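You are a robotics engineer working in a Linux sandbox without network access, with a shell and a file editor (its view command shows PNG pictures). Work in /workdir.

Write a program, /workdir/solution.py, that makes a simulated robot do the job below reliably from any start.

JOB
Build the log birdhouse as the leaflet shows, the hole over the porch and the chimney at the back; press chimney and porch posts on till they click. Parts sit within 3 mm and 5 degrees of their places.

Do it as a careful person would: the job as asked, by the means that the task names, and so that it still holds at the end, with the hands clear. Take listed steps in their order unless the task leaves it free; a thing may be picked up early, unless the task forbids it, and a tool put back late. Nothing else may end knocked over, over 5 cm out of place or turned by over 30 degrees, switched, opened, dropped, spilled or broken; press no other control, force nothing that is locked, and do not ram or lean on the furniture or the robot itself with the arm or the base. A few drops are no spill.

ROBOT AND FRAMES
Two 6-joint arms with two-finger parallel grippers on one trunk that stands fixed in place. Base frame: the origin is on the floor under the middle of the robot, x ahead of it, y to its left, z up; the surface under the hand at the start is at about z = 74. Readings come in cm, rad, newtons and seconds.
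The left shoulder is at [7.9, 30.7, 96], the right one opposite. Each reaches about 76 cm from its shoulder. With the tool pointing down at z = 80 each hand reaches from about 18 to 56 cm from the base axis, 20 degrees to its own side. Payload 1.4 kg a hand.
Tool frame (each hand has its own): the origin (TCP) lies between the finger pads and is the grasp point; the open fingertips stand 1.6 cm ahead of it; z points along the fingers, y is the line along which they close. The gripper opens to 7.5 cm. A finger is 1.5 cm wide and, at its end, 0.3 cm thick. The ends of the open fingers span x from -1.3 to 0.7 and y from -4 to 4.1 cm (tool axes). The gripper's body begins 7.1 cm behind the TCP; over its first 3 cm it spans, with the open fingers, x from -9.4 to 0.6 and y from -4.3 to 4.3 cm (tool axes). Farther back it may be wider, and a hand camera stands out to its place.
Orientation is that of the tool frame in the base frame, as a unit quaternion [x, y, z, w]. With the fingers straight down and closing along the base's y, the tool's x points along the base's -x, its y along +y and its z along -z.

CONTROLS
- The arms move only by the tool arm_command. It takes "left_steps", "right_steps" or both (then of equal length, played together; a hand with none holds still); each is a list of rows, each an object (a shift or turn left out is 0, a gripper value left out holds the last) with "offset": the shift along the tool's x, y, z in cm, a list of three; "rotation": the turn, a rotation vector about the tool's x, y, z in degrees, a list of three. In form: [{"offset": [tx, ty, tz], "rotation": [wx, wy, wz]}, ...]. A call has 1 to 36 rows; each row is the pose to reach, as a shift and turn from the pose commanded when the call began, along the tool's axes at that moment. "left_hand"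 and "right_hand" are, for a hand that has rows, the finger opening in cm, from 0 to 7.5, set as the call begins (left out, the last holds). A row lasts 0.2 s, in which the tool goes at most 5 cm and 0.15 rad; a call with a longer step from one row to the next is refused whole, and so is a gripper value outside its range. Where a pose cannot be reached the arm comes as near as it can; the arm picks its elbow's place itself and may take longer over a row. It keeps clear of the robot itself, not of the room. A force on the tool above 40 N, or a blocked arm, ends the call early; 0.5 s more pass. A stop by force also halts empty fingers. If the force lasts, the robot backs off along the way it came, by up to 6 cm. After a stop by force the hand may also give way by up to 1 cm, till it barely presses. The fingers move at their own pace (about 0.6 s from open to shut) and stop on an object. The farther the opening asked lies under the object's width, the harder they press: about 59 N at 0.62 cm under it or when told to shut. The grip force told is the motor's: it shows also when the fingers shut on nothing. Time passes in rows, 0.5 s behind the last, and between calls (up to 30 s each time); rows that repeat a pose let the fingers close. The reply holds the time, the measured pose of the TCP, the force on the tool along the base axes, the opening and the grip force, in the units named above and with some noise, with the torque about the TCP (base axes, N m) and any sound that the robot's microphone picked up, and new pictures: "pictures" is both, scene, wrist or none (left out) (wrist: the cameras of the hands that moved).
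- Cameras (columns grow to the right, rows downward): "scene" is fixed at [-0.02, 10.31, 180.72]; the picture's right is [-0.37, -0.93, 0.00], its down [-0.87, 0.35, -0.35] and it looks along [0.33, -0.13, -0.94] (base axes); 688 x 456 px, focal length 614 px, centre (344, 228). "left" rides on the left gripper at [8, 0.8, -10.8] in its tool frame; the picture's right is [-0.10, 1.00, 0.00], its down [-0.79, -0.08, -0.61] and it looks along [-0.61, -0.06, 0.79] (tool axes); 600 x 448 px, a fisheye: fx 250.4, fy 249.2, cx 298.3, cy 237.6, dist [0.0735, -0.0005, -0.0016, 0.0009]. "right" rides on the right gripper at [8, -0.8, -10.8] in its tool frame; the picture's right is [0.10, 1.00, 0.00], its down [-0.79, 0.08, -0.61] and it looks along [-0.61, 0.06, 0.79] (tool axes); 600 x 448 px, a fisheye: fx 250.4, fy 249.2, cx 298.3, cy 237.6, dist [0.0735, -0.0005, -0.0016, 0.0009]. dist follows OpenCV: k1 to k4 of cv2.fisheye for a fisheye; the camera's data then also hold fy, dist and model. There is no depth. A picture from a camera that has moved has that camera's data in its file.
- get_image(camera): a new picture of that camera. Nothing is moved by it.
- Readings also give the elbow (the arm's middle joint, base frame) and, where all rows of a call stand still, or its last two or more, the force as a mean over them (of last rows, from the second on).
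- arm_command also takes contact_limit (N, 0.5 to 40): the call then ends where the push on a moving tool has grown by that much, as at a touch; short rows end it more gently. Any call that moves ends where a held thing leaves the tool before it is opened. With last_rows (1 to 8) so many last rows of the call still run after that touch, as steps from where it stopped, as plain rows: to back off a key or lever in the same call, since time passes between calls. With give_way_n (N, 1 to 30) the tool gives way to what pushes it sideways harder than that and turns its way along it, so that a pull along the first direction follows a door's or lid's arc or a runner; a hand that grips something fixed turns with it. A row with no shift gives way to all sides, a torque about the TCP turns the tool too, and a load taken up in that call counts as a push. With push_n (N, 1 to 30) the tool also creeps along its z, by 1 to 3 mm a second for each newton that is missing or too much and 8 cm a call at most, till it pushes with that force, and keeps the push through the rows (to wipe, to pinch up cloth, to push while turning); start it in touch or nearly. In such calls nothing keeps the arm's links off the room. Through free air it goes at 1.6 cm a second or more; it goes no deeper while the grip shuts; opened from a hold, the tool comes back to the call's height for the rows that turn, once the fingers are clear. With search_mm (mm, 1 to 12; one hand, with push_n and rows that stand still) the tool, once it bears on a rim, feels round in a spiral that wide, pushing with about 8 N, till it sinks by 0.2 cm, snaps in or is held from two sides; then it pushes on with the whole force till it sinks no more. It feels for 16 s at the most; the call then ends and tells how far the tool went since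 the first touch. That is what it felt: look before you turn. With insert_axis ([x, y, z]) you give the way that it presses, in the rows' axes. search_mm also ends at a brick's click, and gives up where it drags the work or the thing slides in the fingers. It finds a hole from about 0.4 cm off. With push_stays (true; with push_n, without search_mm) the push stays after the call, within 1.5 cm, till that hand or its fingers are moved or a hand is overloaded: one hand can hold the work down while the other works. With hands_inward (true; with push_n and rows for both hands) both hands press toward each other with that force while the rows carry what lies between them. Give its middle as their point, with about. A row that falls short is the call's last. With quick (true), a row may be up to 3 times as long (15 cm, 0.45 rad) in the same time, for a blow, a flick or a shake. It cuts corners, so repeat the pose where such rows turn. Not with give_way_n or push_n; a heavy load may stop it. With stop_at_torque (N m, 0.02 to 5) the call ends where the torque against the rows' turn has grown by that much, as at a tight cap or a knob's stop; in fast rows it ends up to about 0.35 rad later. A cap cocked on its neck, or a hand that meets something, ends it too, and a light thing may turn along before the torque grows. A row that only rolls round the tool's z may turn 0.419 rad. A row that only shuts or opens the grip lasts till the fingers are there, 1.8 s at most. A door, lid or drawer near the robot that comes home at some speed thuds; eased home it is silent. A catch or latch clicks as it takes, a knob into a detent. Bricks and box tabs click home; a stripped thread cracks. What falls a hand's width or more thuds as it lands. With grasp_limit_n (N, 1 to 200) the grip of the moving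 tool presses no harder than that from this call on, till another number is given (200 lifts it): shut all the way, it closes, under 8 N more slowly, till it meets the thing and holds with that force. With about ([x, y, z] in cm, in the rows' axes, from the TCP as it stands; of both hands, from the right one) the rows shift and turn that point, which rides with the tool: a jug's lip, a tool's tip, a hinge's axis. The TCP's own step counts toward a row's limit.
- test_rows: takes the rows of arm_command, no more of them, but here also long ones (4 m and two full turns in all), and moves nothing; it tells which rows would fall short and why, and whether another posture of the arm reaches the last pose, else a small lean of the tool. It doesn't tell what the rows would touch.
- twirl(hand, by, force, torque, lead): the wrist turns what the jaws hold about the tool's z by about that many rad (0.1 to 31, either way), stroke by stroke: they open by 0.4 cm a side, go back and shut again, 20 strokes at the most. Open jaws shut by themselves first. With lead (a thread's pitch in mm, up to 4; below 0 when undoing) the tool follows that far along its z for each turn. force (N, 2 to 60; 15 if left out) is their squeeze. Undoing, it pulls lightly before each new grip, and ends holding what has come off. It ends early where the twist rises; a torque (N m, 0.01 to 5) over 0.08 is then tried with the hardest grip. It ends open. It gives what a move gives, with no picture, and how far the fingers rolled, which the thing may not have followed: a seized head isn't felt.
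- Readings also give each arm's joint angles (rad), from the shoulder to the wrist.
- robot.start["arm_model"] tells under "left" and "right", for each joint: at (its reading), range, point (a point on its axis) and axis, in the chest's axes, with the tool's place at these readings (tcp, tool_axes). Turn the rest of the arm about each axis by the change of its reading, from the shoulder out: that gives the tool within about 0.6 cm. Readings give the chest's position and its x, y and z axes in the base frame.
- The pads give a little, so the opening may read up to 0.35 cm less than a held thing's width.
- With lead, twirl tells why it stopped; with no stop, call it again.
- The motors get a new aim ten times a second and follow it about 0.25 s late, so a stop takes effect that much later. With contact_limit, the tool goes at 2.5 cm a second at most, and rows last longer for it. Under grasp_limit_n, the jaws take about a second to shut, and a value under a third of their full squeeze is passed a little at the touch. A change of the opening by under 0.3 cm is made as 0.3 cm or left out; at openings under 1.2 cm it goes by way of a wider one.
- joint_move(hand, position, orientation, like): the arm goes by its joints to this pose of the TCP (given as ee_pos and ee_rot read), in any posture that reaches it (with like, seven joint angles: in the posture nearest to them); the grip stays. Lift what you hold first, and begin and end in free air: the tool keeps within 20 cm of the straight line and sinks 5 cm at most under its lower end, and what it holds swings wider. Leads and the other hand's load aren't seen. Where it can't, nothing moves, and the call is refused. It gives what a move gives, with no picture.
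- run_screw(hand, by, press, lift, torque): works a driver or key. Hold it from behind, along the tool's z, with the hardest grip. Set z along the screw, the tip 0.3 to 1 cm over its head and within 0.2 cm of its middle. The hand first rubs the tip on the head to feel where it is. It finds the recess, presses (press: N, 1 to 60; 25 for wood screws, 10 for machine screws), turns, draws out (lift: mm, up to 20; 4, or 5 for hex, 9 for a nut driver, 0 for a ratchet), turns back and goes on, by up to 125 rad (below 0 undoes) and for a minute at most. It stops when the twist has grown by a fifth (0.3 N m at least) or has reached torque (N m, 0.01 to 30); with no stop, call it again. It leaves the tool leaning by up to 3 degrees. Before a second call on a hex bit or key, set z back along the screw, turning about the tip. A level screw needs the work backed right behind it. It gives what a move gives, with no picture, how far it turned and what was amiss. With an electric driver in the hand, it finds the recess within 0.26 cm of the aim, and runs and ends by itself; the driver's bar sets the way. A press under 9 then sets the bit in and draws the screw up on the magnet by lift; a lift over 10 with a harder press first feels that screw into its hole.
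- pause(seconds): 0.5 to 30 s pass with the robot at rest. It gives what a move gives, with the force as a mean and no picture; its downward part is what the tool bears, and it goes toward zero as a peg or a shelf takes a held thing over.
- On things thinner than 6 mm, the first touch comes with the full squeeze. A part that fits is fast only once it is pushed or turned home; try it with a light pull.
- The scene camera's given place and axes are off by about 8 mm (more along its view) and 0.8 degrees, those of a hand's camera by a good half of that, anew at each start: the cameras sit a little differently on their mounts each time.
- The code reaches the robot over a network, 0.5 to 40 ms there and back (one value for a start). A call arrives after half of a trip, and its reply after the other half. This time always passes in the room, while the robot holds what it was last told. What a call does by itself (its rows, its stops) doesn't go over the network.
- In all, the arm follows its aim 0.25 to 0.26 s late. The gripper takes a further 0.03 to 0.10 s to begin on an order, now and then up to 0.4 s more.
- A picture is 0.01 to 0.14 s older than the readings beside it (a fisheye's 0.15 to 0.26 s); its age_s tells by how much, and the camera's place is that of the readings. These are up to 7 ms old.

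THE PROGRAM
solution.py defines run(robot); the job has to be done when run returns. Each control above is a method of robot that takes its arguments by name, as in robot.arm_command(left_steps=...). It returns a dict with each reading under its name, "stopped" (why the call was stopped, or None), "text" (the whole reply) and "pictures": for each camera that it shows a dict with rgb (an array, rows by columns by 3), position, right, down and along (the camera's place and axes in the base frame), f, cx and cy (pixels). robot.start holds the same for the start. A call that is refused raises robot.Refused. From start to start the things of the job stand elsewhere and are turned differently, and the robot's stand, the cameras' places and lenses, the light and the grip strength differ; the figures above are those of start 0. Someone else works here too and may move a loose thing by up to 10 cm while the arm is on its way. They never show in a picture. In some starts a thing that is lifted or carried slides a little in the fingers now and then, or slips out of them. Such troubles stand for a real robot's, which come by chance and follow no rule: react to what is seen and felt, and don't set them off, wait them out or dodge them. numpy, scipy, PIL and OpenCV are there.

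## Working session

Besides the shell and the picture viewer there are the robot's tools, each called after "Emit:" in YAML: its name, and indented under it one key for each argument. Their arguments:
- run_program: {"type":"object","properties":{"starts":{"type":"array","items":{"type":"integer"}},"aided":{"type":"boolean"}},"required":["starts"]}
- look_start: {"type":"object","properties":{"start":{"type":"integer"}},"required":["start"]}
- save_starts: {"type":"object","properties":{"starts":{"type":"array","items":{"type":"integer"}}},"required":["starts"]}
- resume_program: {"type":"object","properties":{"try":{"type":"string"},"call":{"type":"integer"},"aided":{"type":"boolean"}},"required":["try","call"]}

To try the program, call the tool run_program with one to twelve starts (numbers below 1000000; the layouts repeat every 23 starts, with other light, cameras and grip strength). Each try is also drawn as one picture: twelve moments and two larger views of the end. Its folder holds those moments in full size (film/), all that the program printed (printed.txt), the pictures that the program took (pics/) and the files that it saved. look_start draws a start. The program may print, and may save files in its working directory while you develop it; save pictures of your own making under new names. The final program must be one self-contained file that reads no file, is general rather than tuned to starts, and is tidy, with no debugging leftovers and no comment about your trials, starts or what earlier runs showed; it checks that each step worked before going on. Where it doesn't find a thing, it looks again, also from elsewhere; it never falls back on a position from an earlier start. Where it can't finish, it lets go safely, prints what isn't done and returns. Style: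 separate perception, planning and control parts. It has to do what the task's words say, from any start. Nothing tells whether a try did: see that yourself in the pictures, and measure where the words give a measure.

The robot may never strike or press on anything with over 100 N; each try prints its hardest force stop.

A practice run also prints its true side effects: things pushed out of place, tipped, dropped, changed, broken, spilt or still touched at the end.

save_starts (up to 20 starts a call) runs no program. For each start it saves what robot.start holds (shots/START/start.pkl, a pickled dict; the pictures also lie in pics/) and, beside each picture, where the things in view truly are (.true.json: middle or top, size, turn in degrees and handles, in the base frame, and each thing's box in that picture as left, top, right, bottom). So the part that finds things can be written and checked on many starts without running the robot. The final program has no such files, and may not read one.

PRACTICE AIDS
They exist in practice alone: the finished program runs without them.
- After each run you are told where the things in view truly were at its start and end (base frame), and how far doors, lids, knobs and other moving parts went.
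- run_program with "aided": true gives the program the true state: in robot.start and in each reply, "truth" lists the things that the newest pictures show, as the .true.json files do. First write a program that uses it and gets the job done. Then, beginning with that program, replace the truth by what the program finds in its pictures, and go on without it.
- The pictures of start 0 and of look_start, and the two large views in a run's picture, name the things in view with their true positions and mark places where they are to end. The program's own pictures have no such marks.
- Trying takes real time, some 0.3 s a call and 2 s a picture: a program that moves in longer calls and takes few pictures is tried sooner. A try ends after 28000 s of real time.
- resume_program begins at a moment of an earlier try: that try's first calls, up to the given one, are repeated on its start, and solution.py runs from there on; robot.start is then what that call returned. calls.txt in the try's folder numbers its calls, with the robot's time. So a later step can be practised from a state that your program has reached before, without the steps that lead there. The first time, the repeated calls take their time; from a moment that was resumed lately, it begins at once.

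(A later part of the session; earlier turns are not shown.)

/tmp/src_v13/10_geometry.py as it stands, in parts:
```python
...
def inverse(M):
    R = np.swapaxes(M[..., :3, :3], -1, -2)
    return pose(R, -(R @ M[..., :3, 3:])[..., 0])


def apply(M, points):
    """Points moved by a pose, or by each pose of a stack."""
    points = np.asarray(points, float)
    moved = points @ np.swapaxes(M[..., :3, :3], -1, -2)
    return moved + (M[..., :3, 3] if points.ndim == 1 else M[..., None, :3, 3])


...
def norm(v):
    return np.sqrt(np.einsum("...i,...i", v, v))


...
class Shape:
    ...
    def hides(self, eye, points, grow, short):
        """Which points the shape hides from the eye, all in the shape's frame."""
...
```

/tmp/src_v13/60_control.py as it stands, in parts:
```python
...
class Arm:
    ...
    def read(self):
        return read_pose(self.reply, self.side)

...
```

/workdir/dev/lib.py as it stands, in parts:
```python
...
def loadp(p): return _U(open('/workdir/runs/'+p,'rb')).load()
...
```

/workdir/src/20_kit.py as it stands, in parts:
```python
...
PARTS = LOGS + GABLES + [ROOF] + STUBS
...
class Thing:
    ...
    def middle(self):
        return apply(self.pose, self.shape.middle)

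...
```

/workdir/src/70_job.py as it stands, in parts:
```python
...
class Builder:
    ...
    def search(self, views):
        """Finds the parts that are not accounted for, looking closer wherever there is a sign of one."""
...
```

```bash
cd /workdir && cat dev/lib.py | head -40; for r in runs/0[3-5]*; do n=$(ls $r/v*.pkl 2>/dev/null | wc -l); [ $n -gt 50 ] && echo -n "$(basename $r):$n "; done; echo; grep -A12 " pick " runs/040_start70/log.txt | head -40 | cut -c1-170; sed -n '/^class Kind/,/^LEAFLET/p' solution.py | head -110
```

```text
import glob,os,pickle,sys,time
for _f in sorted(glob.glob('/workdir/src/[0-9]*.py')): exec(compile(open(_f).read(),_f,'exec'),globals())
np.set_printoptions(precision=2,suppress=True,linewidth=170)
def draw(view,things,sc=2,col=(255,0,255),crop=None):
    im=cv2.resize(view.rgb[...,::-1],None,fx=sc,fy=sc,interpolation=cv2.INTER_CUBIC)
    for t in things:
        e=Edges.of(view,[t],[o for o in things if o is not t])
        for u in view.project(apply(t.pose,e.points)): cv2.circle(im,tuple(int(round(x*16)) for x in (u+.5)*sc-.5),10,col,-1,cv2.LINE_AA,4)
    return im
def zoom(view,P,half,things=(),n=380,gamma=1):
    z=unit(P-view.eye); x=unit(np.cross(z,[0,0,1])); y=np.cross(z,x); d=norm(P-view.eye)
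    g=(np.arange(n)+.5)/n*2*half-half; W=P+g[None,:,None]*x+g[:,None,None]*y; im=sample(np.ascontiguousarray(view.rgb[...,::-1]),view.project(W),cv2.INTER_CUBIC)
    if gamma!=1: im=((im/255.)**gamma*255).astype(np.uint8)
    for t in things:
        e=Edges.of(view,[t],[o for o in things if o is not t]); Q=apply(t.pose,e.points)-view.eye; Q=Q*(d/(Q@z))[:,None]
        for u in (np.c_[Q@x,Q@y]+half)/(2*half)*n-.5: cv2.circle(im,tuple(int(round(a*16)) for a in u),11,(255,0,255),-1,cv2.LINE_AA,4)
    return im
def grid(ims,cols,out='/tmp/m1.png',scale=1):
    ims=list(ims)+[np.zeros_like(ims[0])]*(-len(ims)%cols); M=np.vstack([np.hstack(ims[i:i+cols]) for i in range(0,len(ims),cols)])
    cv2.imwrite(out,M if scale==1 else cv2.resize(M,None,fx=scale,fy=scale,interpolation=cv2.INTER_AREA))
def yaw_of(M): return np.degrees(np.arctan2(M[1,0],M[0,0]))
def topview(things,bg=None,sc=4,extra=(),text=''):
    lo=np.array([12,-64]); im=np.full((68*sc,124*sc,3),60,np.uint8) if bg is None else cv2.resize(bg,(124*sc,68*sc))[::-1,::-1].copy()
    def px(P): return np.c_[(60-P[:,1])*sc,(80-P[:,0])*sc].round().astype(np.int32)
    for t,f in [(t,1) for t in things]+[(t,0) for t in extra]:
        c={GREEN:(80,200,80),BRIGHT:(255,255,255)}.get(t.kind.colour,(80,80,220) if t.kind is CHIMNEY else (120,180,230))
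        h=cv2.convexHull(px(apply(t.pose,t.shape.corners)))
        cv2.fillConvexPoly(im,h,c) if f else cv2.polylines(im,[h],True,(255,0,255),1)
        if t.kind is FLOOR:
            for u in px(apply(t.pose,np.array([(*p,0) for p in PORCH_PEGS]))): cv2.circle(im,tuple(int(x) for x in u),3,(0,0,0) if f else (255,0,255),-1)
    cv2.putText(im,text,(3,68*sc-5),0,.5,(0,255,255),1)
    return im
RUNS={int(r.split('start')[1]):r for r in ['010_start%d'%k for k in(0,1,2,3,5,10,13,20)]+['011_start%d'%k for k in(4,6,7,8,9,11,12,14)]}
_SHARED = {k.name: k for k in PARTS + [FLOOR]}; _SHARED.update({k.name + '.shape': k.shape for k in PARTS + [FLOOR]}); _SHARED.update({f'seat{i}': s for i, s in enumerate(SEATS)})
class _U(pickle.Unpickler):
    def find_class(self, m, n): return globals()[n] if n in globals() and not m.startswith('numpy') else super().find_class(m, n)
    def persistent_load(self, n): return None if n == 'robot' else _SHARED[n]
Thing.propped=False
def loadp(p): return _U(open('/workdir/runs/'+p,'rb')).load()
def vlist(run): return sorted(int(os.path.basename(f)[1:5]) for f in glob.glob(f'/workdir/runs/{run}/v[0-9]*.pkl'))
031_start37:71 032_start43:245 034_start43:256 036_start50:154 036_start55:155 036_start56:164 036_start57:138 037_start58:148 037_start59:154 037_start60:323 037_start61:75 037_start62:200 037_start63:148 038_start61:80 039_start64:170 039_start65:160 039_start66:184 039_start67:194 039_start68:147 039_start69:151 040_start70:164 040_start71:222 040_start72:181 040_start73:148 040_start74:161 040_start75:153 041_start71:77 043_start76:365 043_start77:190 043_start78:160 043_start79:163 043_start80:156 043_start81:153 045_start76:262 046_start82:148 046_start83:144 046_start84:175 046_start85:299 046_start86:149 046_start87:171 
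[90 143s]  pick long plain log right [35.1  0.8] up 1.0 pitch 20 w2.0/3.7 c0.1
[94 161s]    cmd right 22 {'right_hand': 3.7} w 3.7 F [-0.3, 0.6, 0.4]  
[95 161s]    look right [35.02  0.43 79.61]
[95 161s]    part long plain log sup 0.95/207 [-0.21  0.03 -0.01  0.29 -0.02  0.06] 0.0s
[95 161s]    house sup 0.86/101 [-0.28 -0.03  0.05 -0.02  0.01 -0.23] 0.0s
[96 162s]      glide miss [-0.02  0.04  0.08  0.03 -0.1  -0.02] F [-0.5, 1.3, 0.5]
[97 164s]      glide miss [ 0.07 -0.12 -0.01 -0.1  -0.03 -0.28] F [0.1, 0.6, 0.7]
[98 165s]      glide miss [-0.08 -0.   -0.   -0.27  0.1   0.09] F [-0.2, -0.3, 0.3]
[99 166s]    cmd right 2 {'right_hand': 0.0} w 1.89 F [0.4, 0.6, 1.2]  
[100 168s]      glide miss [-0.04 -0.02 -0.25  0.02 -0.12  0.13] F [0.6, 0.6, 0.1]
[100 168s]  insert 0 right [45.8 -9.9] up 1.0 pitch 20 w2.0/3.7 c0.3
[103 174s]    look right [45.3  -9.69 88.62]
[103 174s]    held sup 0.77/141 [-0.16  0.03  0.   -0.11  0.02  0.35] 0.2s
--
[114 193s]  pick long plain log left [56.8 22.8] up 1.0 pitch 25 w2.0/3.7 c0.1
[118 202s]    cmd left 17 {'left_hand': 3.7} w 3.66 F [0.2, 0.2, 0.6]  
[119 202s]    look left [56.29 22.78 79.65]
[119 202s]    part plain gable sup 0.91/137 [-0.24 -0.12  0.37  0.23  0.19  0.25] 0.0s
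[119 202s]    part long plain log sup 0.92/204 [ 0.01 -0.03  0.15  0.13 -0.25  0.02] 0.0s
[120 204s]      glide miss [ 0.05  0.    0.13 -0.06  0.38 -0.05] F [-1.3, 0.5, 0.0]
[121 205s]      glide miss [-0.09 -0.04  0.06  0.09 -0.32 -0.14] F [0.3, 0.1, 0.6]
[122 206s]      glide miss [ 0.07 -0.06 -0.14  0.06 -0.21 -0.03] F [-1.8, -0.1, 0.4]
[123 207s]    cmd left 2 {'left_hand': 0.0} w 1.9 F [0.8, 0.8, 0.4]  
[124 209s]      glide miss [ 0.13  0.07 -0.17  0.12  0.03  0.22] F [2.6, -0.7, -0.4]
[124 209s]  insert 1 left [49.  -2.2] up 1.0 pitch 25 w2.0/3.7 c0.3
[127 213s]    look left [48.46 -1.94 88.65]
[127 213s]    held sup 0.76/134 [-0.04 -0.03 -0.13  0.04  0.02 -0.08] 0.9s
--
[143 239s]  pick short plain log right [ 37.6 -21.7] up 1.0 pitch 15 w2.0/3.7 c0.2
[147 248s]    cmd right 13 {'right_hand': 3.7} w 3.69 F [-0.3, -0.7, 0.2]  
[148 248s]    look right [ 37.28 -21.6   79.63]
[148 248s]    part short plain log sup 0.93/191 [ 0.12  0.06 -0.02 -0.08 -0.5   0.05] 0.0s
[148 248s]    house sup 0.81/334 [ 0.03  0.03  0.05 -0.22 -0.07  0.16] 0.3s
[149 250s]      glide miss [0.06 0.04 0.04 0.01 0.09 0.17] F [-0.3, -0.7, 0.2]
[150 251s]      glide miss [-0.08 -0.04  0.05  0.02  0.09  0.05] F [-0.6, 0.2, 0.6]
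[151 253s]      glide miss [-0.    0.03 -0.1  -0.05 -0.16 -0.3 ] F [-0.5, -0.9, 0.1]
[152 254s]    cmd right 2 {'right_hand': 0.0} w 1.89 F [-0.1, 0.6, -0.9]  
[153 255s]      glide miss [-0.02 -0.02 -0.08 -0.17 -0.14 -0.32] F [0.9, -0.9, -0.6]
[153 255s]  insert 2 right [42.3 -3.9] up 1.0 pitch 15 w2.0/3.7 c0.2
[156 260s]    look right [42.12 -4.22 88.65]
class Kind:
    """One sort of part.

    Rests are groups of poses on the table that look alike from afar; the kit is laid out in the first.
    """

    def __init__(self, name, count, shape, colour, rests, symmetries=(np.eye(4),), outline=None):
        self.name, self.count, self.shape, self.colour, self.rests = name, count, shape, colour, rests
        self.symmetries = np.array(symmetries)
        self.hull = Shape([shape.corners if outline is None else outline], step=0.6)


def quarter_turns(rest, count=4):
    return [spin(Z, k * 2 * np.pi / count) @ rest for k in range(count)]


def lying(shape, height, tilt=0.0):
    """A small upright part laid on its side, its z along the table's x."""
    return shift(z=height) @ spin(Y, np.pi / 2 - tilt) @ pose(p=-shape.middle)


LONG_SHAPE, SHORT_SHAPE, FLOOR_SHAPE = log_shape(7.8, DOWEL_X), log_shape(6.5, DOWEL_Y), floor_shape()
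CHIMNEY_SHAPE, POST_SHAPE = chimney_shape(), post_shape()
LOG_RESTS = [[shift(z=1)],  # on its notches; on its side or a chamfer
             [shift(z=z) @ spin(X, roll * DEG) for z, roll in ((1, 90), (1.14, 39), (1.14, -39))]]
LYING_FLAT = shift(0, -GABLE_TOP / 2, 0.8) @ spin(X, -np.pi / 2)    # a gable that has fallen over
GABLE_RESTS = [[pose()], [LYING_FLAT], [HALF_TURN @ LYING_FLAT]]
LOG_FLIPS = [np.eye(4)] + [spin(axis, np.pi) for axis in (X, Y, Z)]
FLOOR = Kind("floor", 1, FLOOR_SHAPE, WARM, [quarter_turns(pose())], outline=FLOOR_SHAPE.pieces[0])
LONG_PLAIN = Kind("long plain log", 6, LONG_SHAPE, WARM, LOG_RESTS, LOG_FLIPS)
LONG_GREEN = Kind("long green log", 2, LONG_SHAPE, GREEN, LOG_RESTS, LOG_FLIPS)
SHORT_PLAIN = Kind("short plain log", 4, SHORT_SHAPE, WARM, LOG_RESTS, LOG_FLIPS)
SHORT_GREEN = Kind("short green log", 2, SHORT_SHAPE, GREEN, LOG_RESTS, LOG_FLIPS)
FRONT_GABLE = Kind("gable with a hole", 1, gable_shape(True), WARM, GABLE_RESTS, quarter_turns(pose(), 2))
BACK_GABLE = Kind("plain gable", 1, gable_shape(False), WARM, GABLE_RESTS, quarter_turns(pose(), 2))
ROOF = Kind("roof", 1, roof_shape(), WARM, [[pose(), spin(Z, np.pi / 2)]])
CHIMNEY = Kind("chimney", 1, CHIMNEY_SHAPE, RED, [[lying(CHIMNEY_SHAPE, 1.18, 2.4 * DEG)], [pose()]],
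               quarter_turns(pose()))
POST = Kind("porch post", 2, POST_SHAPE, BRIGHT, [quarter_turns(lying(POST_SHAPE, 0.8), 2), [pose()]],
            quarter_turns(pose(), 12))
LOGS, GABLES, STUBS = [LONG_PLAIN, LONG_GREEN, SHORT_PLAIN, SHORT_GREEN], [FRONT_GABLE, BACK_GABLE], [CHIMNEY, POST]
PARTS = LOGS + GABLES + [ROOF] + STUBS


class Seat:
    """A part's place in the floor's frame, and how far above it the part first meets the house.

    The bearer is the seat of the part whose peg it goes on, if that is not the floor.
    The leeway is how far aside a part may seem to be in a picture and still be on its dowels or peg.
    """

    def __init__(self, kind, where, entry, clicks=False, bearer=None):
        self.kind, self.pose, self.entry, self.clicks, self.bearer = kind, where, entry, clicks, bearer
        self.leeway = 1.0 if clicks else 0.45 if kind in LOGS else 0.3

    def on(self, floor_pose):
        return Thing(self.kind, floor_pose @ self.pose)


def course(kind, height):
    """The seats of two logs that lie opposite each other."""
    if kind.shape is LONG_SHAPE:
        places = [shift(0, HOUSE_Y + side * DOWEL_Y, height) for side in (1, -1)]
    else:
        places = [shift(side * DOWEL_X, HOUSE_Y, height) @ spin(Z, np.pi / 2) for side in (1, -1)]
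    return [Seat(kind, place, DOWEL_TOP + 0.5 - height) for place in places]


WALL_TOP = PLATE + 8
ROOF_SEAT = Seat(ROOF, shift(0, HOUSE_Y, WALL_TOP - 0.42), 2.35)
LEAFLET = [course(kind, PLATE + 1 + layer) for layer, kind in enumerate(
```

```bash
cd /workdir && python3 - <<'E'
from PIL import Image, ImageDraw
import glob
fs=[f for f in sorted(glob.glob('runs/063_start127/pics/*_left.png'),key=lambda f:int(f.split('/')[-1].split('_')[0]))]
fs=[f for f in fs if int(f.split('/')[-1].split('_')[0]) in (463,538,550,628,641,644,647,652,655,658,664,667)]
W,H=400,299
M=Image.new('RGB',(W*4,H*3))
for i,f in enumerate(fs):
    im=Image.open(f).convert('RGB').rotate(180).resize((W,H),Image.LANCZOS)
    ImageDraw.Draw(im).text((4,4),f.split('/')[-1],fill=(255,255,0))
    M.paste(im,((i%4)*W,(i//4)*H))
M.save('/tmp/m2.png')
E
```

```text
(no output)
```

View /tmp/m2.png

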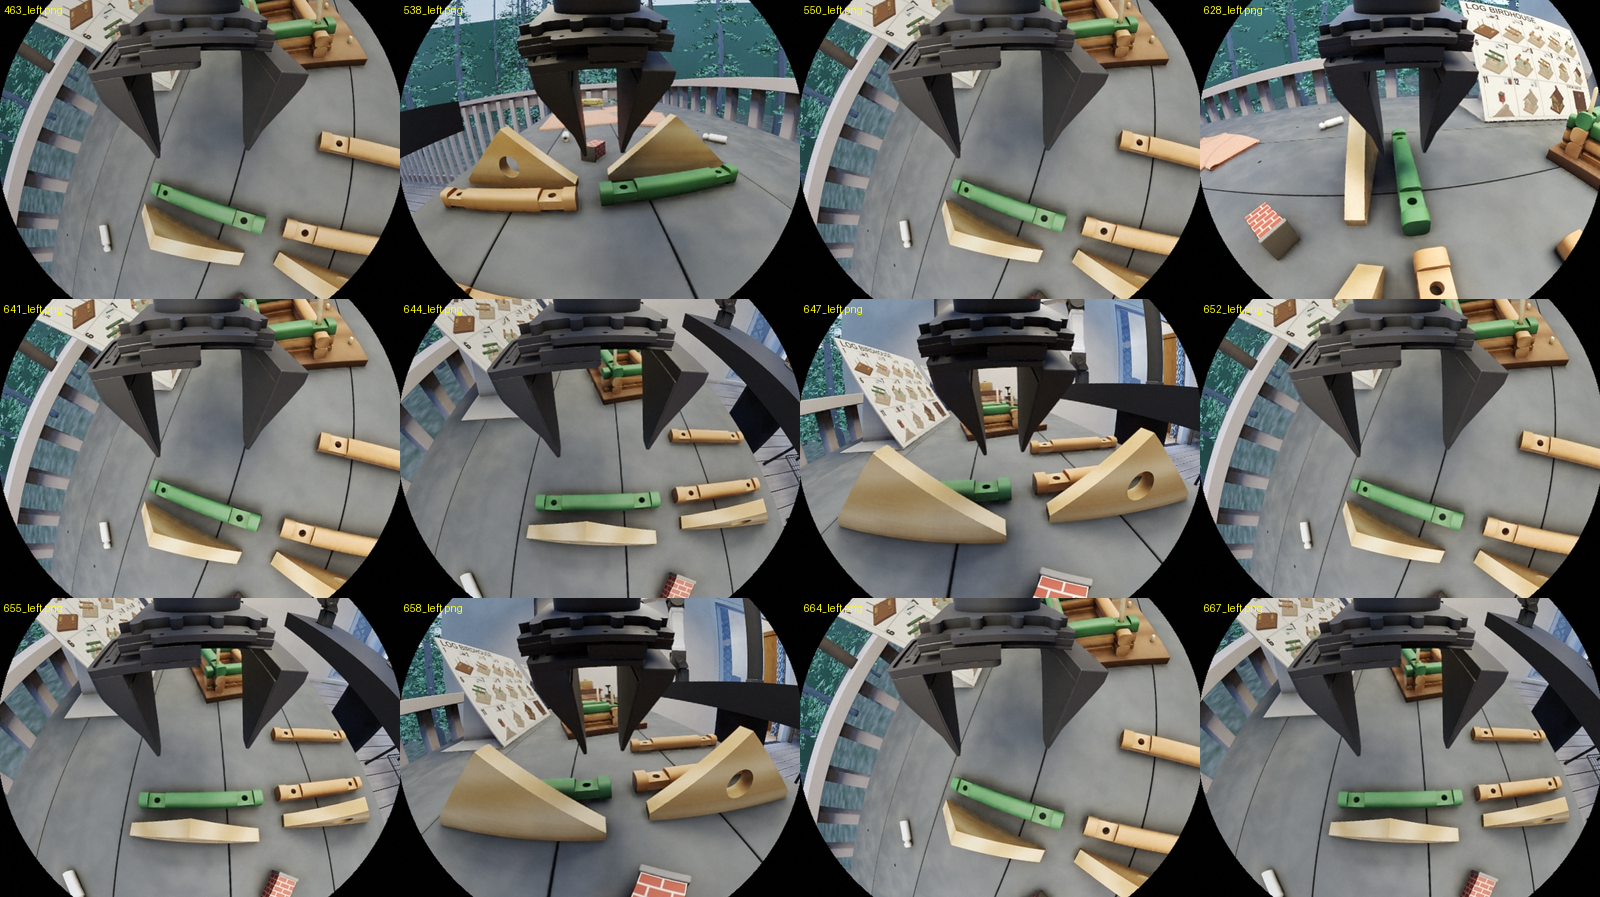

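```bash
cd /workdir && cat > dev/blind.py <<'E'
from lib import *
import re
rows=[]
for run in sorted(os.path.basename(r) for r in glob.glob('/workdir/runs/0[34]*') if len(glob.glob(r+'/v*.pkl'))>100 and os.path.basename(r)>='036'):
    L=open(f'/workdir/runs/{run}/log.txt').read().split('\n')
    for i,l in enumerate(L):
        m=re.search(r'\]  pick (.*) (left|right) \[\s*(\S+)\s+(\S+?)\s*\] up (\S+) pitch (\S+) w(\S+)/',l)
        if not m: continue
        j=i+1; look=None; out='ok'
        while j<len(L) and not re.search(r'\]  (insert|set_down)|STEP',L[j]):
            if '   look ' in L[j]: look=int(L[j][1:].split()[0])
            if 'TROUBLE' in L[j]: out=L[j].split('TROUBLE')[1][:70]; break
            j+=1
        if look is None: continue
        try: d=loadp(f'{run}/v{look:04d}.pkl')
        except Exception as e: continue
        xy=np.array([float(m[3]),float(m[4])]); c=[t for t in d['loose'] if t.kind.name==m[1]]
        if not c: continue
        t=min(c,key=lambda t:norm(t.middle[:2]-xy)); eye=d['view'].get('eye'); eye=d['view']['pose'][:3,3] if eye is None else eye
        P=apply(t.pose,t.kind.hull.points[::3]); P+=0.15*(t.middle-P); h=np.zeros(len(P),bool)
        for o in d['loose']+d['house']:
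            if o is not t: into=inverse(o.pose); h|=o.shape.hides(apply(into,eye),apply(into,P),0.04,0.3)
        rows.append((h.mean(),run,look,m[1],m[7],out))
print(len(rows))
for lo,hi in((0,.05),(.05,.2),(.2,.35),(.35,.5),(.5,.7),(.7,1.01)):
    r=[x for x in rows if lo<=x[0]<hi]; print(lo,hi,len(r),'bad',sum(x[5]!='ok' for x in r))
for x in sorted(rows,reverse=True)[:30]: print(round(x[0],2),*x[1:])
print('end grips');
for x in rows:
    if x[4]=='1.2': print(round(x[0],2),*x[1:])
print({k.name:len(k.hull.points) for k in PARTS})
E
./py blind.py
```

```text
863
0 0.05 862 bad 34
0.05 0.2 1 bad 0
0.2 0.35 0 bad 0
0.35 0.5 0 bad 0
0.5 0.7 0 bad 0
0.7 1.01 0 bad 0
0.15 039_start68 424 long plain log 1.2 ok
0.0 046_start87 837 porch post 1.6 ok
0.0 046_start87 821 porch post 1.6 ok
0.0 046_start87 734 porch post 1.6 ok
0.0 046_start87 715 porch post 1.6 ok
0.0 046_start87 689 porch post 1.6 ok
0.0 046_start87 671 porch post 1.6 ok
0.0 046_start87 639 chimney 2.5 ok
0.0 046_start87 618 chimney 2.5 ok
0.0 046_start87 587 roof 1.8 ok
0.0 046_start87 554 gable with a hole 1.6 ok
0.0 046_start87 528 plain gable 1.6 ok
0.0 046_start87 499 long plain log 2.0 ok
0.0 046_start87 472 long plain log 2.0 ok
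0.0 046_start87 445 short plain log 2.0 ok
0.0 046_start87 418 short plain log 2.0 ok
0.0 046_start87 394 long green log 2.0 ok
0.0 046_start87 367 long green log 2.0 ok
0.0 046_start87 338 short green log 2.0 ok
0.0 046_start87 302 short green log 2.0 ok
0.0 046_start87 277 long plain log 2.0 ok
0.0 046_start87 239 long plain log 2.0 ok
0.0 046_start87 210 short plain log 2.0 ok
0.0 046_start87 183 short plain log 2.0 ok
0.0 046_start87 157 long plain log 2.0 ok
0.0 046_start87 128 long plain log 2.0 ok
0.0 046_start87 97 long plain log 2.0 ok
0.0 046_start87 81 long plain log 2.0 ok
0.0 046_start86 692 porch post 1.6 ok
0.0 046_start86 674 porch post 1.6 ok
end grips
0.0 039_start66 110 long plain log 1.2 ok
0.0 039_start66 490 long plain log 1.2  Lost a long plain log is not where it was
0.0 039_start66 571 long plain log 1.2 ok
0.15 039_start68 424 long plain log 1.2 ok
0.0 040_start72 500 long plain log 1.2  Lost a long plain log is not where it was
0.0 040_start72 585 long plain log 1.2 ok
0.0 040_start74 471 long plain log 1.2 ok
0.0 043_start77 660 long plain log 1.2 ok
0.0 046_start85 598 long plain log 1.2  Changed the long plain log lies otherwise than planned for
{'long plain log': 232, 'long green log': 232, 'short plain log': 200, 'short green log': 200, 'gable with a hole': 139, 'plain gable': 139, 'roof': 890, 'chimney': 72, 'porch post': 176}
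```

```bash
cd /workdir && ./build dev - && for s in "039_start66 480 500" "040_start72 490 510" "046_start85 590 600"; do set -- $s; echo == $1; ./show $1 $2 $3 | cut -c1-170; done
```

```text
3254 solution.py
== 039_start66
[480] held sup 0.81/119 [-0.02 -0.03 0.03 -0.01 -0.17 -0.28]
[480] house sup 0.78/863 [ 0.05 0.15 0.1 -0.01 0.02 0.05]
[480] misfit [0.13 1.92]
[482] sway (1.1, 0.3) [ 0.02 -0.09 0.51 -0.08 -0.38 -0.08] F [0.8, -0.8, 6.8]
[485] house sup 0.81/1106 [-0.02 -0.12 0.18 -0.27 0.16 -0.06]
[485] SEAT 12 sup 0.91/184 [] [ 0.02 0.06 0.07 -0.48 0.43 0.07]
[485] misfit [ 0.03 -0.07]
[485] pick long plain log right [68.2 -3.9] up 1.0 pitch 45 w1.2/2.9 c1.0
[490] part long plain log sup 0.83/200 [-0.12 0.23 0.03 0.58 0.32 0.51]
[496] TROUBLE Lost a long plain log is not where it was
[498] look_at [68.03 -3.66 75. ] (22,)
== 040_start72
[492] held sup 0.96/114 [ 0.01 -0.02 -0.12 -0.09 -0.23 -0.11]
[497] part long plain log sup 0.93/176 [-0.02 0.02 0.27 0.08 0.08 -0.09]
[497] pick long plain log left [40. 8.] up 0.0 pitch -38 w1.2/2.9 c0.9
[500] part gable with a hole sup 0.93/236 [-0.17 -0.16 0.25 0.23 0. -0.19]
[500] part long plain log sup 0.88/151 [-0.15 -0.02 0.07 0.2 -0.34 -0.1 ]
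[507] TROUBLE Lost a long plain log is not where it was
[509] look_at [39.83 8.01 75. ] (22,)
== 046_start85
[591] sway (1.1, 0.3) [-0.05 0.03 0.35 0.07 -0.52 0.06] F [1.1, 0.5, 3.1]
[594] house sup 0.75/718 [-0.1 -0.05 0.26 0.23 0.07 -0.25]
[594] SEAT 12 sup 0.77/160 [] [-0.01 -0.09 0.21 -0.07 0.17 -0.07]
[594] misfit [ 0.06 -0.02]
[594] pick long plain log left [43.2 0.5] up -0.0 pitch -38 w1.2/2.9 c2.4
[598] part long plain log sup 0.95/166 [ 0.35 0.26 0.09 -90.14 1.08 -0.02]
[598] house sup 0.70/761 [ 0.12 0.15 0.13 -0.1 0.1 0.07]
[598] TROUBLE Changed the long plain log lies otherwise than planned for
[600] pick long plain log right [43.5 0.6] up 1.0 pitch 15 w2.0/3.7 c0.2
```

Emit:
run_program:
  starts: [127]

```text
start 127: the program ran to its end; ended at 1263 s after 861 calls; force stops 0; side effects: none; picture: runs/064_start127/film.png
truly, at the start (base frame, cm): birdhouse floor middle [48.2, -4.0, 79.4], turned -85.0 degrees; long plain log middle [32.7, 10.6, 75.0], turned 3.0 degrees; long plain log middle [53.2, 9.4, 75.0], turned -5.0 degrees; short plain log middle [31.1, -5.1, 75.0], turned 56.0 degrees; short plain log middle [32.8, -17.9, 75.0], turned 9.0 degrees; long plain log middle [32.6, 15.4, 75.0], turned -2.0 degrees; long plain log middle [50.9, 15.4, 75.0], turned 5.0 degrees; short green log middle [31.2, -24.3, 75.0], turned -6.0 degrees; short green log middle [42.3, -42.3, 75.0], turned 179.0 degrees; long green log middle [33.5, 20.3, 75.0], turned 0.0 degrees; long green log middle [52.4, 26.2, 75.0], turned 2.0 degrees; short plain log middle [32.9, -30.7, 75.0], turned 13.0 degrees; short plain log middle [32.1, -36.0, 75.0], turned 0.0 degrees; long plain log middle [34.5, 25.5, 75.0], turned 0.0 degrees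; long plain log middle [54.2, 20.1, 75.0], turned -3.0 degrees; gable with a hole middle [34.2, 30.1, 77.7], turned -7.0 degrees
truly, at the end (base frame, cm): birdhouse floor middle [44.9, -4.3, 79.4], turned -74.0 degrees; long plain log middle [43.2, -4.8, 78.6], turned -74.0 degrees; long plain log middle [51.2, -2.5, 78.6], turned -74.0 degrees; short plain log middle [45.7, 1.7, 77.6], turned 15.0 degrees; short plain log middle [48.7, -8.9, 77.6], turned 15.0 degrees; long plain log middle [43.1, -4.7, 76.6], turned -75.0 degrees; short green log middle [48.7, -8.9, 79.6], turned 16.0 degrees; short green log middle [45.7, 1.7, 79.6], turned -164.0 degrees; long green log middle [43.2, -4.7, 80.6], turned -74.0 degrees; short plain log middle [48.7, -8.9, 81.6], turned 15.0 degrees; short plain log middle [45.7, 1.6, 81.6], turned 15.0 degrees; long plain log middle [43.3, -4.8, 82.6], turned -74.0 degrees; long plain log middle [51.3, -2.5, 76.6], turned -75.0 degrees; gable with a hole middle [43.2, -4.7, 87.2], turned -74.0 degrees; birdhouse roof middle [47.1, -3.6, 88.7], turned -74.0 degrees; porch post middle [38.7, -11.2, 78.0], turned 154.0 degrees
Setback: a long green log is not where it was.
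Setback: a long green log is not where it was.
Setback: the left arm stopped: stopped in row 9 (left hand): the held thing left the tool; the commanded pose is now the measured one.
The birdhouse is built.
todo 0 calls 861 cpu 182
```

```bash
cd /workdir; grep -n "TROUBLE\|pick long green" runs/064_start127/log.txt | cut -c1-170; awk '/pick long green/{c++} c>=2' runs/064_start127/log.txt | head -120 | cut -c1-170; ls runs/064_start127/ck0[34]*
```

```text
388:[334 503s]  pick long green log left [33.  20.7] up 1.0 pitch 30 w2.0/3.7 c0.3
422:[358 541s]  pick long green log left [51.9 26.9] up 1.0 pitch 35 w1.2/2.9 c1.3
428:[361 546s] TROUBLE Lost a long green log is not where it was
438:[369 556s]  pick long green log left [51.8 27. ] up 1.0 pitch 35 w1.2/2.9 c1.3
451:[378 571s] TROUBLE Lost a long green log is not where it was
505:[451 649s]  pick long green log left [51.7 27. ] up 1.0 pitch 35 w1.2/2.9 c2.1
527:[469 679s]  pick long green log left [54.3 15.9] up 1.0 pitch 25 w2.0/3.7 c0.3
710:[611 890s] TROUBLE Trouble the left arm stopped: stopped in row 9 (left hand): the held thing left the tool; the commanded pose is now the measured one
[358 541s]  pick long green log left [51.9 26.9] up 1.0 pitch 35 w1.2/2.9 c1.3
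[360 546s]    cmd left 17 {'left_hand': 2.9} w 2.91 F [0.3, 0.5, 0.0]  
[361 546s]    look left [44.56 27.27 80.42]
[361 546s]    part gable with a hole sup 0.96/197 [ 0.07  0.16  0.31  0.1  -0.18  0.39] 0.0s
[361 546s]    part plain gable sup 0.98/170 [-0.21  0.22  0.37  0.16 -0.11  0.25] 0.0s
[361 546s]    part long green log sup 0.82/76 [-0.09 -0.25  0.08 -0.   -0.03 -1.33] 0.0s
[361 546s] TROUBLE Lost a long green log is not where it was
[363 550s]      glide miss [-0.12  0.03 -0.24 -0.    0.01 -0.  ] F [-0.4, 0.5, -1.3]
[363 550s] STEP 9
[363 550s]  look_at [51.94 26.86 75.  ] (22,)
[365 553s]    cmd left 16 {'left_hand': 7.5} w 7.46 F [-2.0, 1.0, -0.6]  
[366 553s]    look left [50.03 20.45 83.45]
[368 556s]    cmd left 10 {'left_hand': 7.5} w 7.46 F [1.0, -0.8, 0.0]  
[369 556s]    look left [51.61 24.68 85.45]
[369 556s]   find  2 views {'long green log': 1} found 1 doubt [] 3.0s
[369 556s] STEP 9
[369 556s]  pick long green log left [51.8 27. ] up 1.0 pitch 35 w1.2/2.9 c1.3
[371 563s]    cmd left 9 {'left_hand': 2.9} w 2.88 F [0.9, 0.2, -0.1]  
[372 563s]    look left [44.54 27.46 80.42]
[372 563s]    part gable with a hole sup 0.96/197 [ 0.09  0.16  0.3   0.09 -0.18  0.39] 0.0s
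[372 563s]    part plain gable sup 0.97/170 [-0.2   0.2   0.36  0.2  -0.15  0.22] 0.0s
[372 563s]    part long green log sup 0.83/74 [ 0.01 -0.33  0.11  0.01 -0.04 -1.1 ] 0.0s
[372 563s]    house sup 0.87/258 [-0.19  0.18  0.34  0.13 -0.4   0.44] 0.0s
[373 564s]      glide miss [-0.19  0.1  -0.04 -0.11  0.22  0.08] F [-1.2, 0.5, 0.2]
[374 566s]      glide miss [ 0.07  0.08  0.13  0.15 -0.18  0.12] F [-0.2, -0.1, 0.1]
[375 567s]      glide miss [ 0.08 -0.05 -0.11 -0.08 -0.1  -0.41] F [-0.8, -0.1, 0.8]
[376 568s]    cmd left 2 {'left_hand': 0.0} w 1.76 F [0.0, -0.7, 0.6]  
[377 569s]    cmd left 2 {'left_hand': 2.9} w 2.86 F [-0.1, 0.2, 0.2]  
[378 571s]      glide miss [-0.    0.04 -0.36 -0.09 -0.09 -0.42] F [-0.1, 0.0, -0.1]
[378 571s] TROUBLE Lost a long green log is not where it was
[380 574s]      glide miss [-0.08  0.15 -0.29  0.04  0.11  0.05] F [0.0, -0.1, -0.6]
[380 574s] STEP 9
[380 574s]  look_at [52.01 26.5  75.  ] (22,)
[382 578s]    cmd left 16 {'left_hand': 7.5} w 7.5 F [-0.9, 1.5, -0.1]  
[383 578s]    look left [50.05 20.17 83.45]
[385 580s]    cmd left 10 {'left_hand': 7.5} w 7.5 F [-0.6, 0.0, -0.5]  
[386 580s]    look left [51.7  24.27 85.57]
[386 580s]   find  2 views {'long green log': 1} found 1 doubt [] 2.9s
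[386 580s] STEP 9
[388 587s]    cmd left 14 {'left_hand': 7.5} w 7.5 F [2.1, -0.4, 0.7]  
[389 587s]    look left [38.27 14.29 95.83]
[391 588s]    cmd left 5 {'left_hand': 7.5} w 7.5 F [-2.3, 0.6, -0.9]  
[392 588s]    look left [45.14 11.44 94.06]
[394 590s]    cmd left 8 {'left_hand': 7.5} w 7.5 F [-0.2, 0.6, -0.4]  
[395 590s]    look left [30.22 11.41 93.02]
[397 593s]    cmd left 11 {'left_hand': 7.5} w 7.5 F [0.8, -0.3, 0.9]  
[398 593s]    look left [42.14  8.41 93.95]
[400 597s]    cmd left 16 {'left_hand': 7.5} w 7.5 F [-2.6, 0.1, -0.5]  
[401 597s]    look left [45.2  14.32 94.99]
[403 602s]    cmd left 21 {'left_hand': 7.5} w 7.5 F [1.4, -1.0, 0.9]  
[404 602s]    look left [42.21 20.42 94.87]
[406 605s]    cmd left 15 {'left_hand': 7.5} w 7.5 F [1.5, 0.4, -0.3]  
[407 605s]    look left [40.14 24.36 95.8 ]
[409 608s]    cmd left 9 {'left_hand': 7.5} w 7.5 F [-0.9, -0.7, -0.2]  
[410 608s]    look left [49.27 27.32 93.96]
[412 610s]    cmd left 9 {'left_hand': 7.5} w 7.5 F [1.8, -0.3, -0.2]  
[413 610s]    look left [32.37 28.32 91.82]
[415 612s]    cmd left 9 {'left_hand': 7.5} w 7.5 F [-0.8, 0.0, -0.3]  
[416 612s]    look left [43.12 42.26 94.85]
[418 616s]    cmd left 14 {'left_hand': 7.5} w 7.5 F [2.0, 0.0, 0.5]  
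[419 616s]    look left [43.24 39.31 95.91]
[423 623s]    cmd right 15 {'right_hand': 7.5} w 7.5 F [-0.9, 0.0, -0.2]  
[424 623s]    look right [38.49 -9.72 95.88]
[426 624s]    cmd right 5 {'right_hand': 7.5} w 7.5 F [-1.9, -1.3, -0.1]  
[427 624s]    look right [45.21 -6.68 93.89]
[429 626s]    cmd right 7 {'right_hand': 7.5} w 7.5 F [1.8, 1.1, 1.3]  
[430 626s]    look right [42.43 -3.64 93.91]
[432 630s]    cmd right 16 {'right_hand': 7.5} w 7.5 F [-1.6, -0.2, -0.9]  
[433 630s]    look right [45.24 -9.8  95.  ]
[435 635s]    cmd right 21 {'right_hand': 7.5} w 7.5 F [-0.8, 0.7, -0.3]  
[436 635s]    look right [ 42.17 -15.79  94.92]
[438 639s]    cmd right 15 {'right_hand': 7.5} w 7.5 F [1.1, -0.1, 0.6]  
[439 639s]    look right [ 40.13 -19.79  95.91]
[441 641s]    cmd right 9 {'right_hand': 7.5} w 7.5 F [-1.3, -0.7, -1.6]  
[442 641s]    look right [ 49.2  -22.86  94.06]
[444 643s]    cmd right 9 {'right_hand': 7.5} w 7.5 F [0.4, 0.5, 0.4]  
[445 643s]    look right [ 32.28 -23.87  91.93]
[447 646s]    cmd right 9 {'right_hand': 7.5} w 7.5 F [-1.2, 0.0, -0.6]  
[448 646s]    look right [ 43.14 -37.6   95.12]
[450 649s]    cmd right 14 {'right_hand': 7.5} w 7.5 F [0.4, 0.0, 0.4]  
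[451 649s]    look right [ 43.12 -34.76  95.94]
[451 649s]   find  21 views {} found 0 doubt [] 0.8s
[451 649s] STEP 9
[451 649s]  pick long green log left [51.7 27. ] up 1.0 pitch 35 w1.2/2.9 c2.1
[455 661s]    cmd left 22 {'left_hand': 2.9} w 2.93 F [-1.1, 0.8, 0.6]  
[456 661s]    look left [44.34 26.21 80.73]
[456 661s]    part gable with a hole sup 0.94/176 [ 0.06 -0.15  0.32  0.15  0.11 -0.41] 0.0s
[456 661s]    part plain gable sup 0.91/122 [-0.46 -0.53  0.31  0.14  0.23  0.69] 0.0s
[456 661s]    part long green log sup 0.83/201 [ 0.02 -0.09  0.11 -0.18 -0.11 -0.44] 0.0s
[456 661s]    house sup 0.93/327 [-0.09  0.14  0.17  0.2   0.18  0.26] 0.0s
[457 663s]      glide miss [-0.08  0.23 -0.02  0.14  0.06  0.01] F [-0.8, 0.2, 0.7]
[458 664s]      glide miss [-0.05 -0.04 -0.04  0.15  0.1  -0.15] F [0.3, 0.6, 0.7]
[459 665s]      glide miss [ 0.08  0.04 -0.01 -0.1  -0.31 -0.19] F [-0.7, -0.8, 0.0]
[460 666s]    cmd left 2 {'left_hand': 0.0} w 1.09 F [-1.4, 0.0, 0.5]  
[461 668s]      glide miss [-0.03 -0.03 -0.11 -0.19  0.28 -0.17] F [-0.3, -0.1, -1.0]
[461 668s]  set_down left [54. 16.] up 1.0 pitch 35 w1.2/2.9 c0.7
[464 672s]    look left [50.44 22.63 80.39]
[464 672s]    part plain gable sup 0.95/173 [-0.39  0.1   0.33  0.28  0.3   0.66] 0.0s
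[465 674s]      glide miss [-0.12  0.13 -0.01  0.14  0.15  0.04] F [0.5, -0.2, -0.2]
[466 675s]      glide miss [ 0.1  -0.01  0.12  0.2   0.05 -0.07] F [-1.2, -1.1, 8.0]
[467 677s]    cmd left 2 {'left_hand': 2.9} w 2.86 F [0.4, 0.1, -0.2]  
[468 679s]      glide miss [-0.04  0.   -0.23  0.17 -0.31 -0.11] F [1.9, 0.3, -0.2]
[469 679s]    look left [50.6  22.4  80.44]
[469 679s]    part long green log sup 0.85/201 [ 0.31 -0.09  0.16  0.07  0.25 -0.58] 0.0s
[469 679s] STEP 9
[469 679s]  pick long green log left [54.3 15.9] up 1.0 pitch 25 w2.0/3.7 c0.3
[471 684s]    cmd left 21 {'left_hand': 3.7} w 3.66 F [-0.8, -0.2, -0.2]  
[472 684s]    look left [54.11 16.43 79.52]
[472 684s]    part long green log sup 0.92/203 [ 0.02  0.08  0.04 -0.27 -0.04  0.37] 0.0s
[473 685s]      glide miss [-0.15  0.08  0.13  0.25  0.14 -0.12] F [-1.5, 0.4, -0.1]
[474 687s]      glide miss [ 0.04 -0.03 -0.16  0.11 -0.07 -0.15] F [-0.6, 0.0, -0.4]
[475 688s]      glide miss [ 0.02  0.04  0.01  0.02 -0.01 -0.17] F [-0.4, -0.7, 0.8]
[476 689s]    cmd left 2 {'left_hand': 0.0} w 1.9 F [0.8, -0.4, 1.0]  
[477 691s]      glide miss [-0.03 -0.03 -0.16 -0.34  0.03  0.32] F [-2.1, -0.7, -0.3]
[477 691s]  insert 9 left [42.6 -4.5] up 1.0 pitch 25 w2.0/3.7 c0.2
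[480 695s]    look left [42.37 -3.92 88.5 ]
[480 695s]    held sup 0.79/128 [-0.14 -0.05 -0.04 -0.06  0.28  0.01] 0.1s
[480 695s]    house sup 0.73/837 [-0.02 -0.    0.1  -0.11  0.11  0.02] 0.4s
[481 697s]      glide miss [-0.11  0.06 -0.19  0.25  0.32  0.04] F [0.8, -2.3, 0.0]
[482 698s]      glide miss [-0.05 -0.07  0.11  0.04  0.03  0.02] F [-0.4, 0.5, -0.1]
runs/064_start127/ck0312.pkl
runs/064_start127/ck0334.pkl
runs/064_start127/ck0358.pkl
runs/064_start127/ck0363.pkl
runs/064_start127/ck0369.pkl
runs/064_start127/ck0380.pkl
runs/064_start127/ck0386.pkl
runs/064_start127/ck0451.pkl
runs/064_start127/ck0469.pkl
runs/064_start127/ck0494.pkl
```

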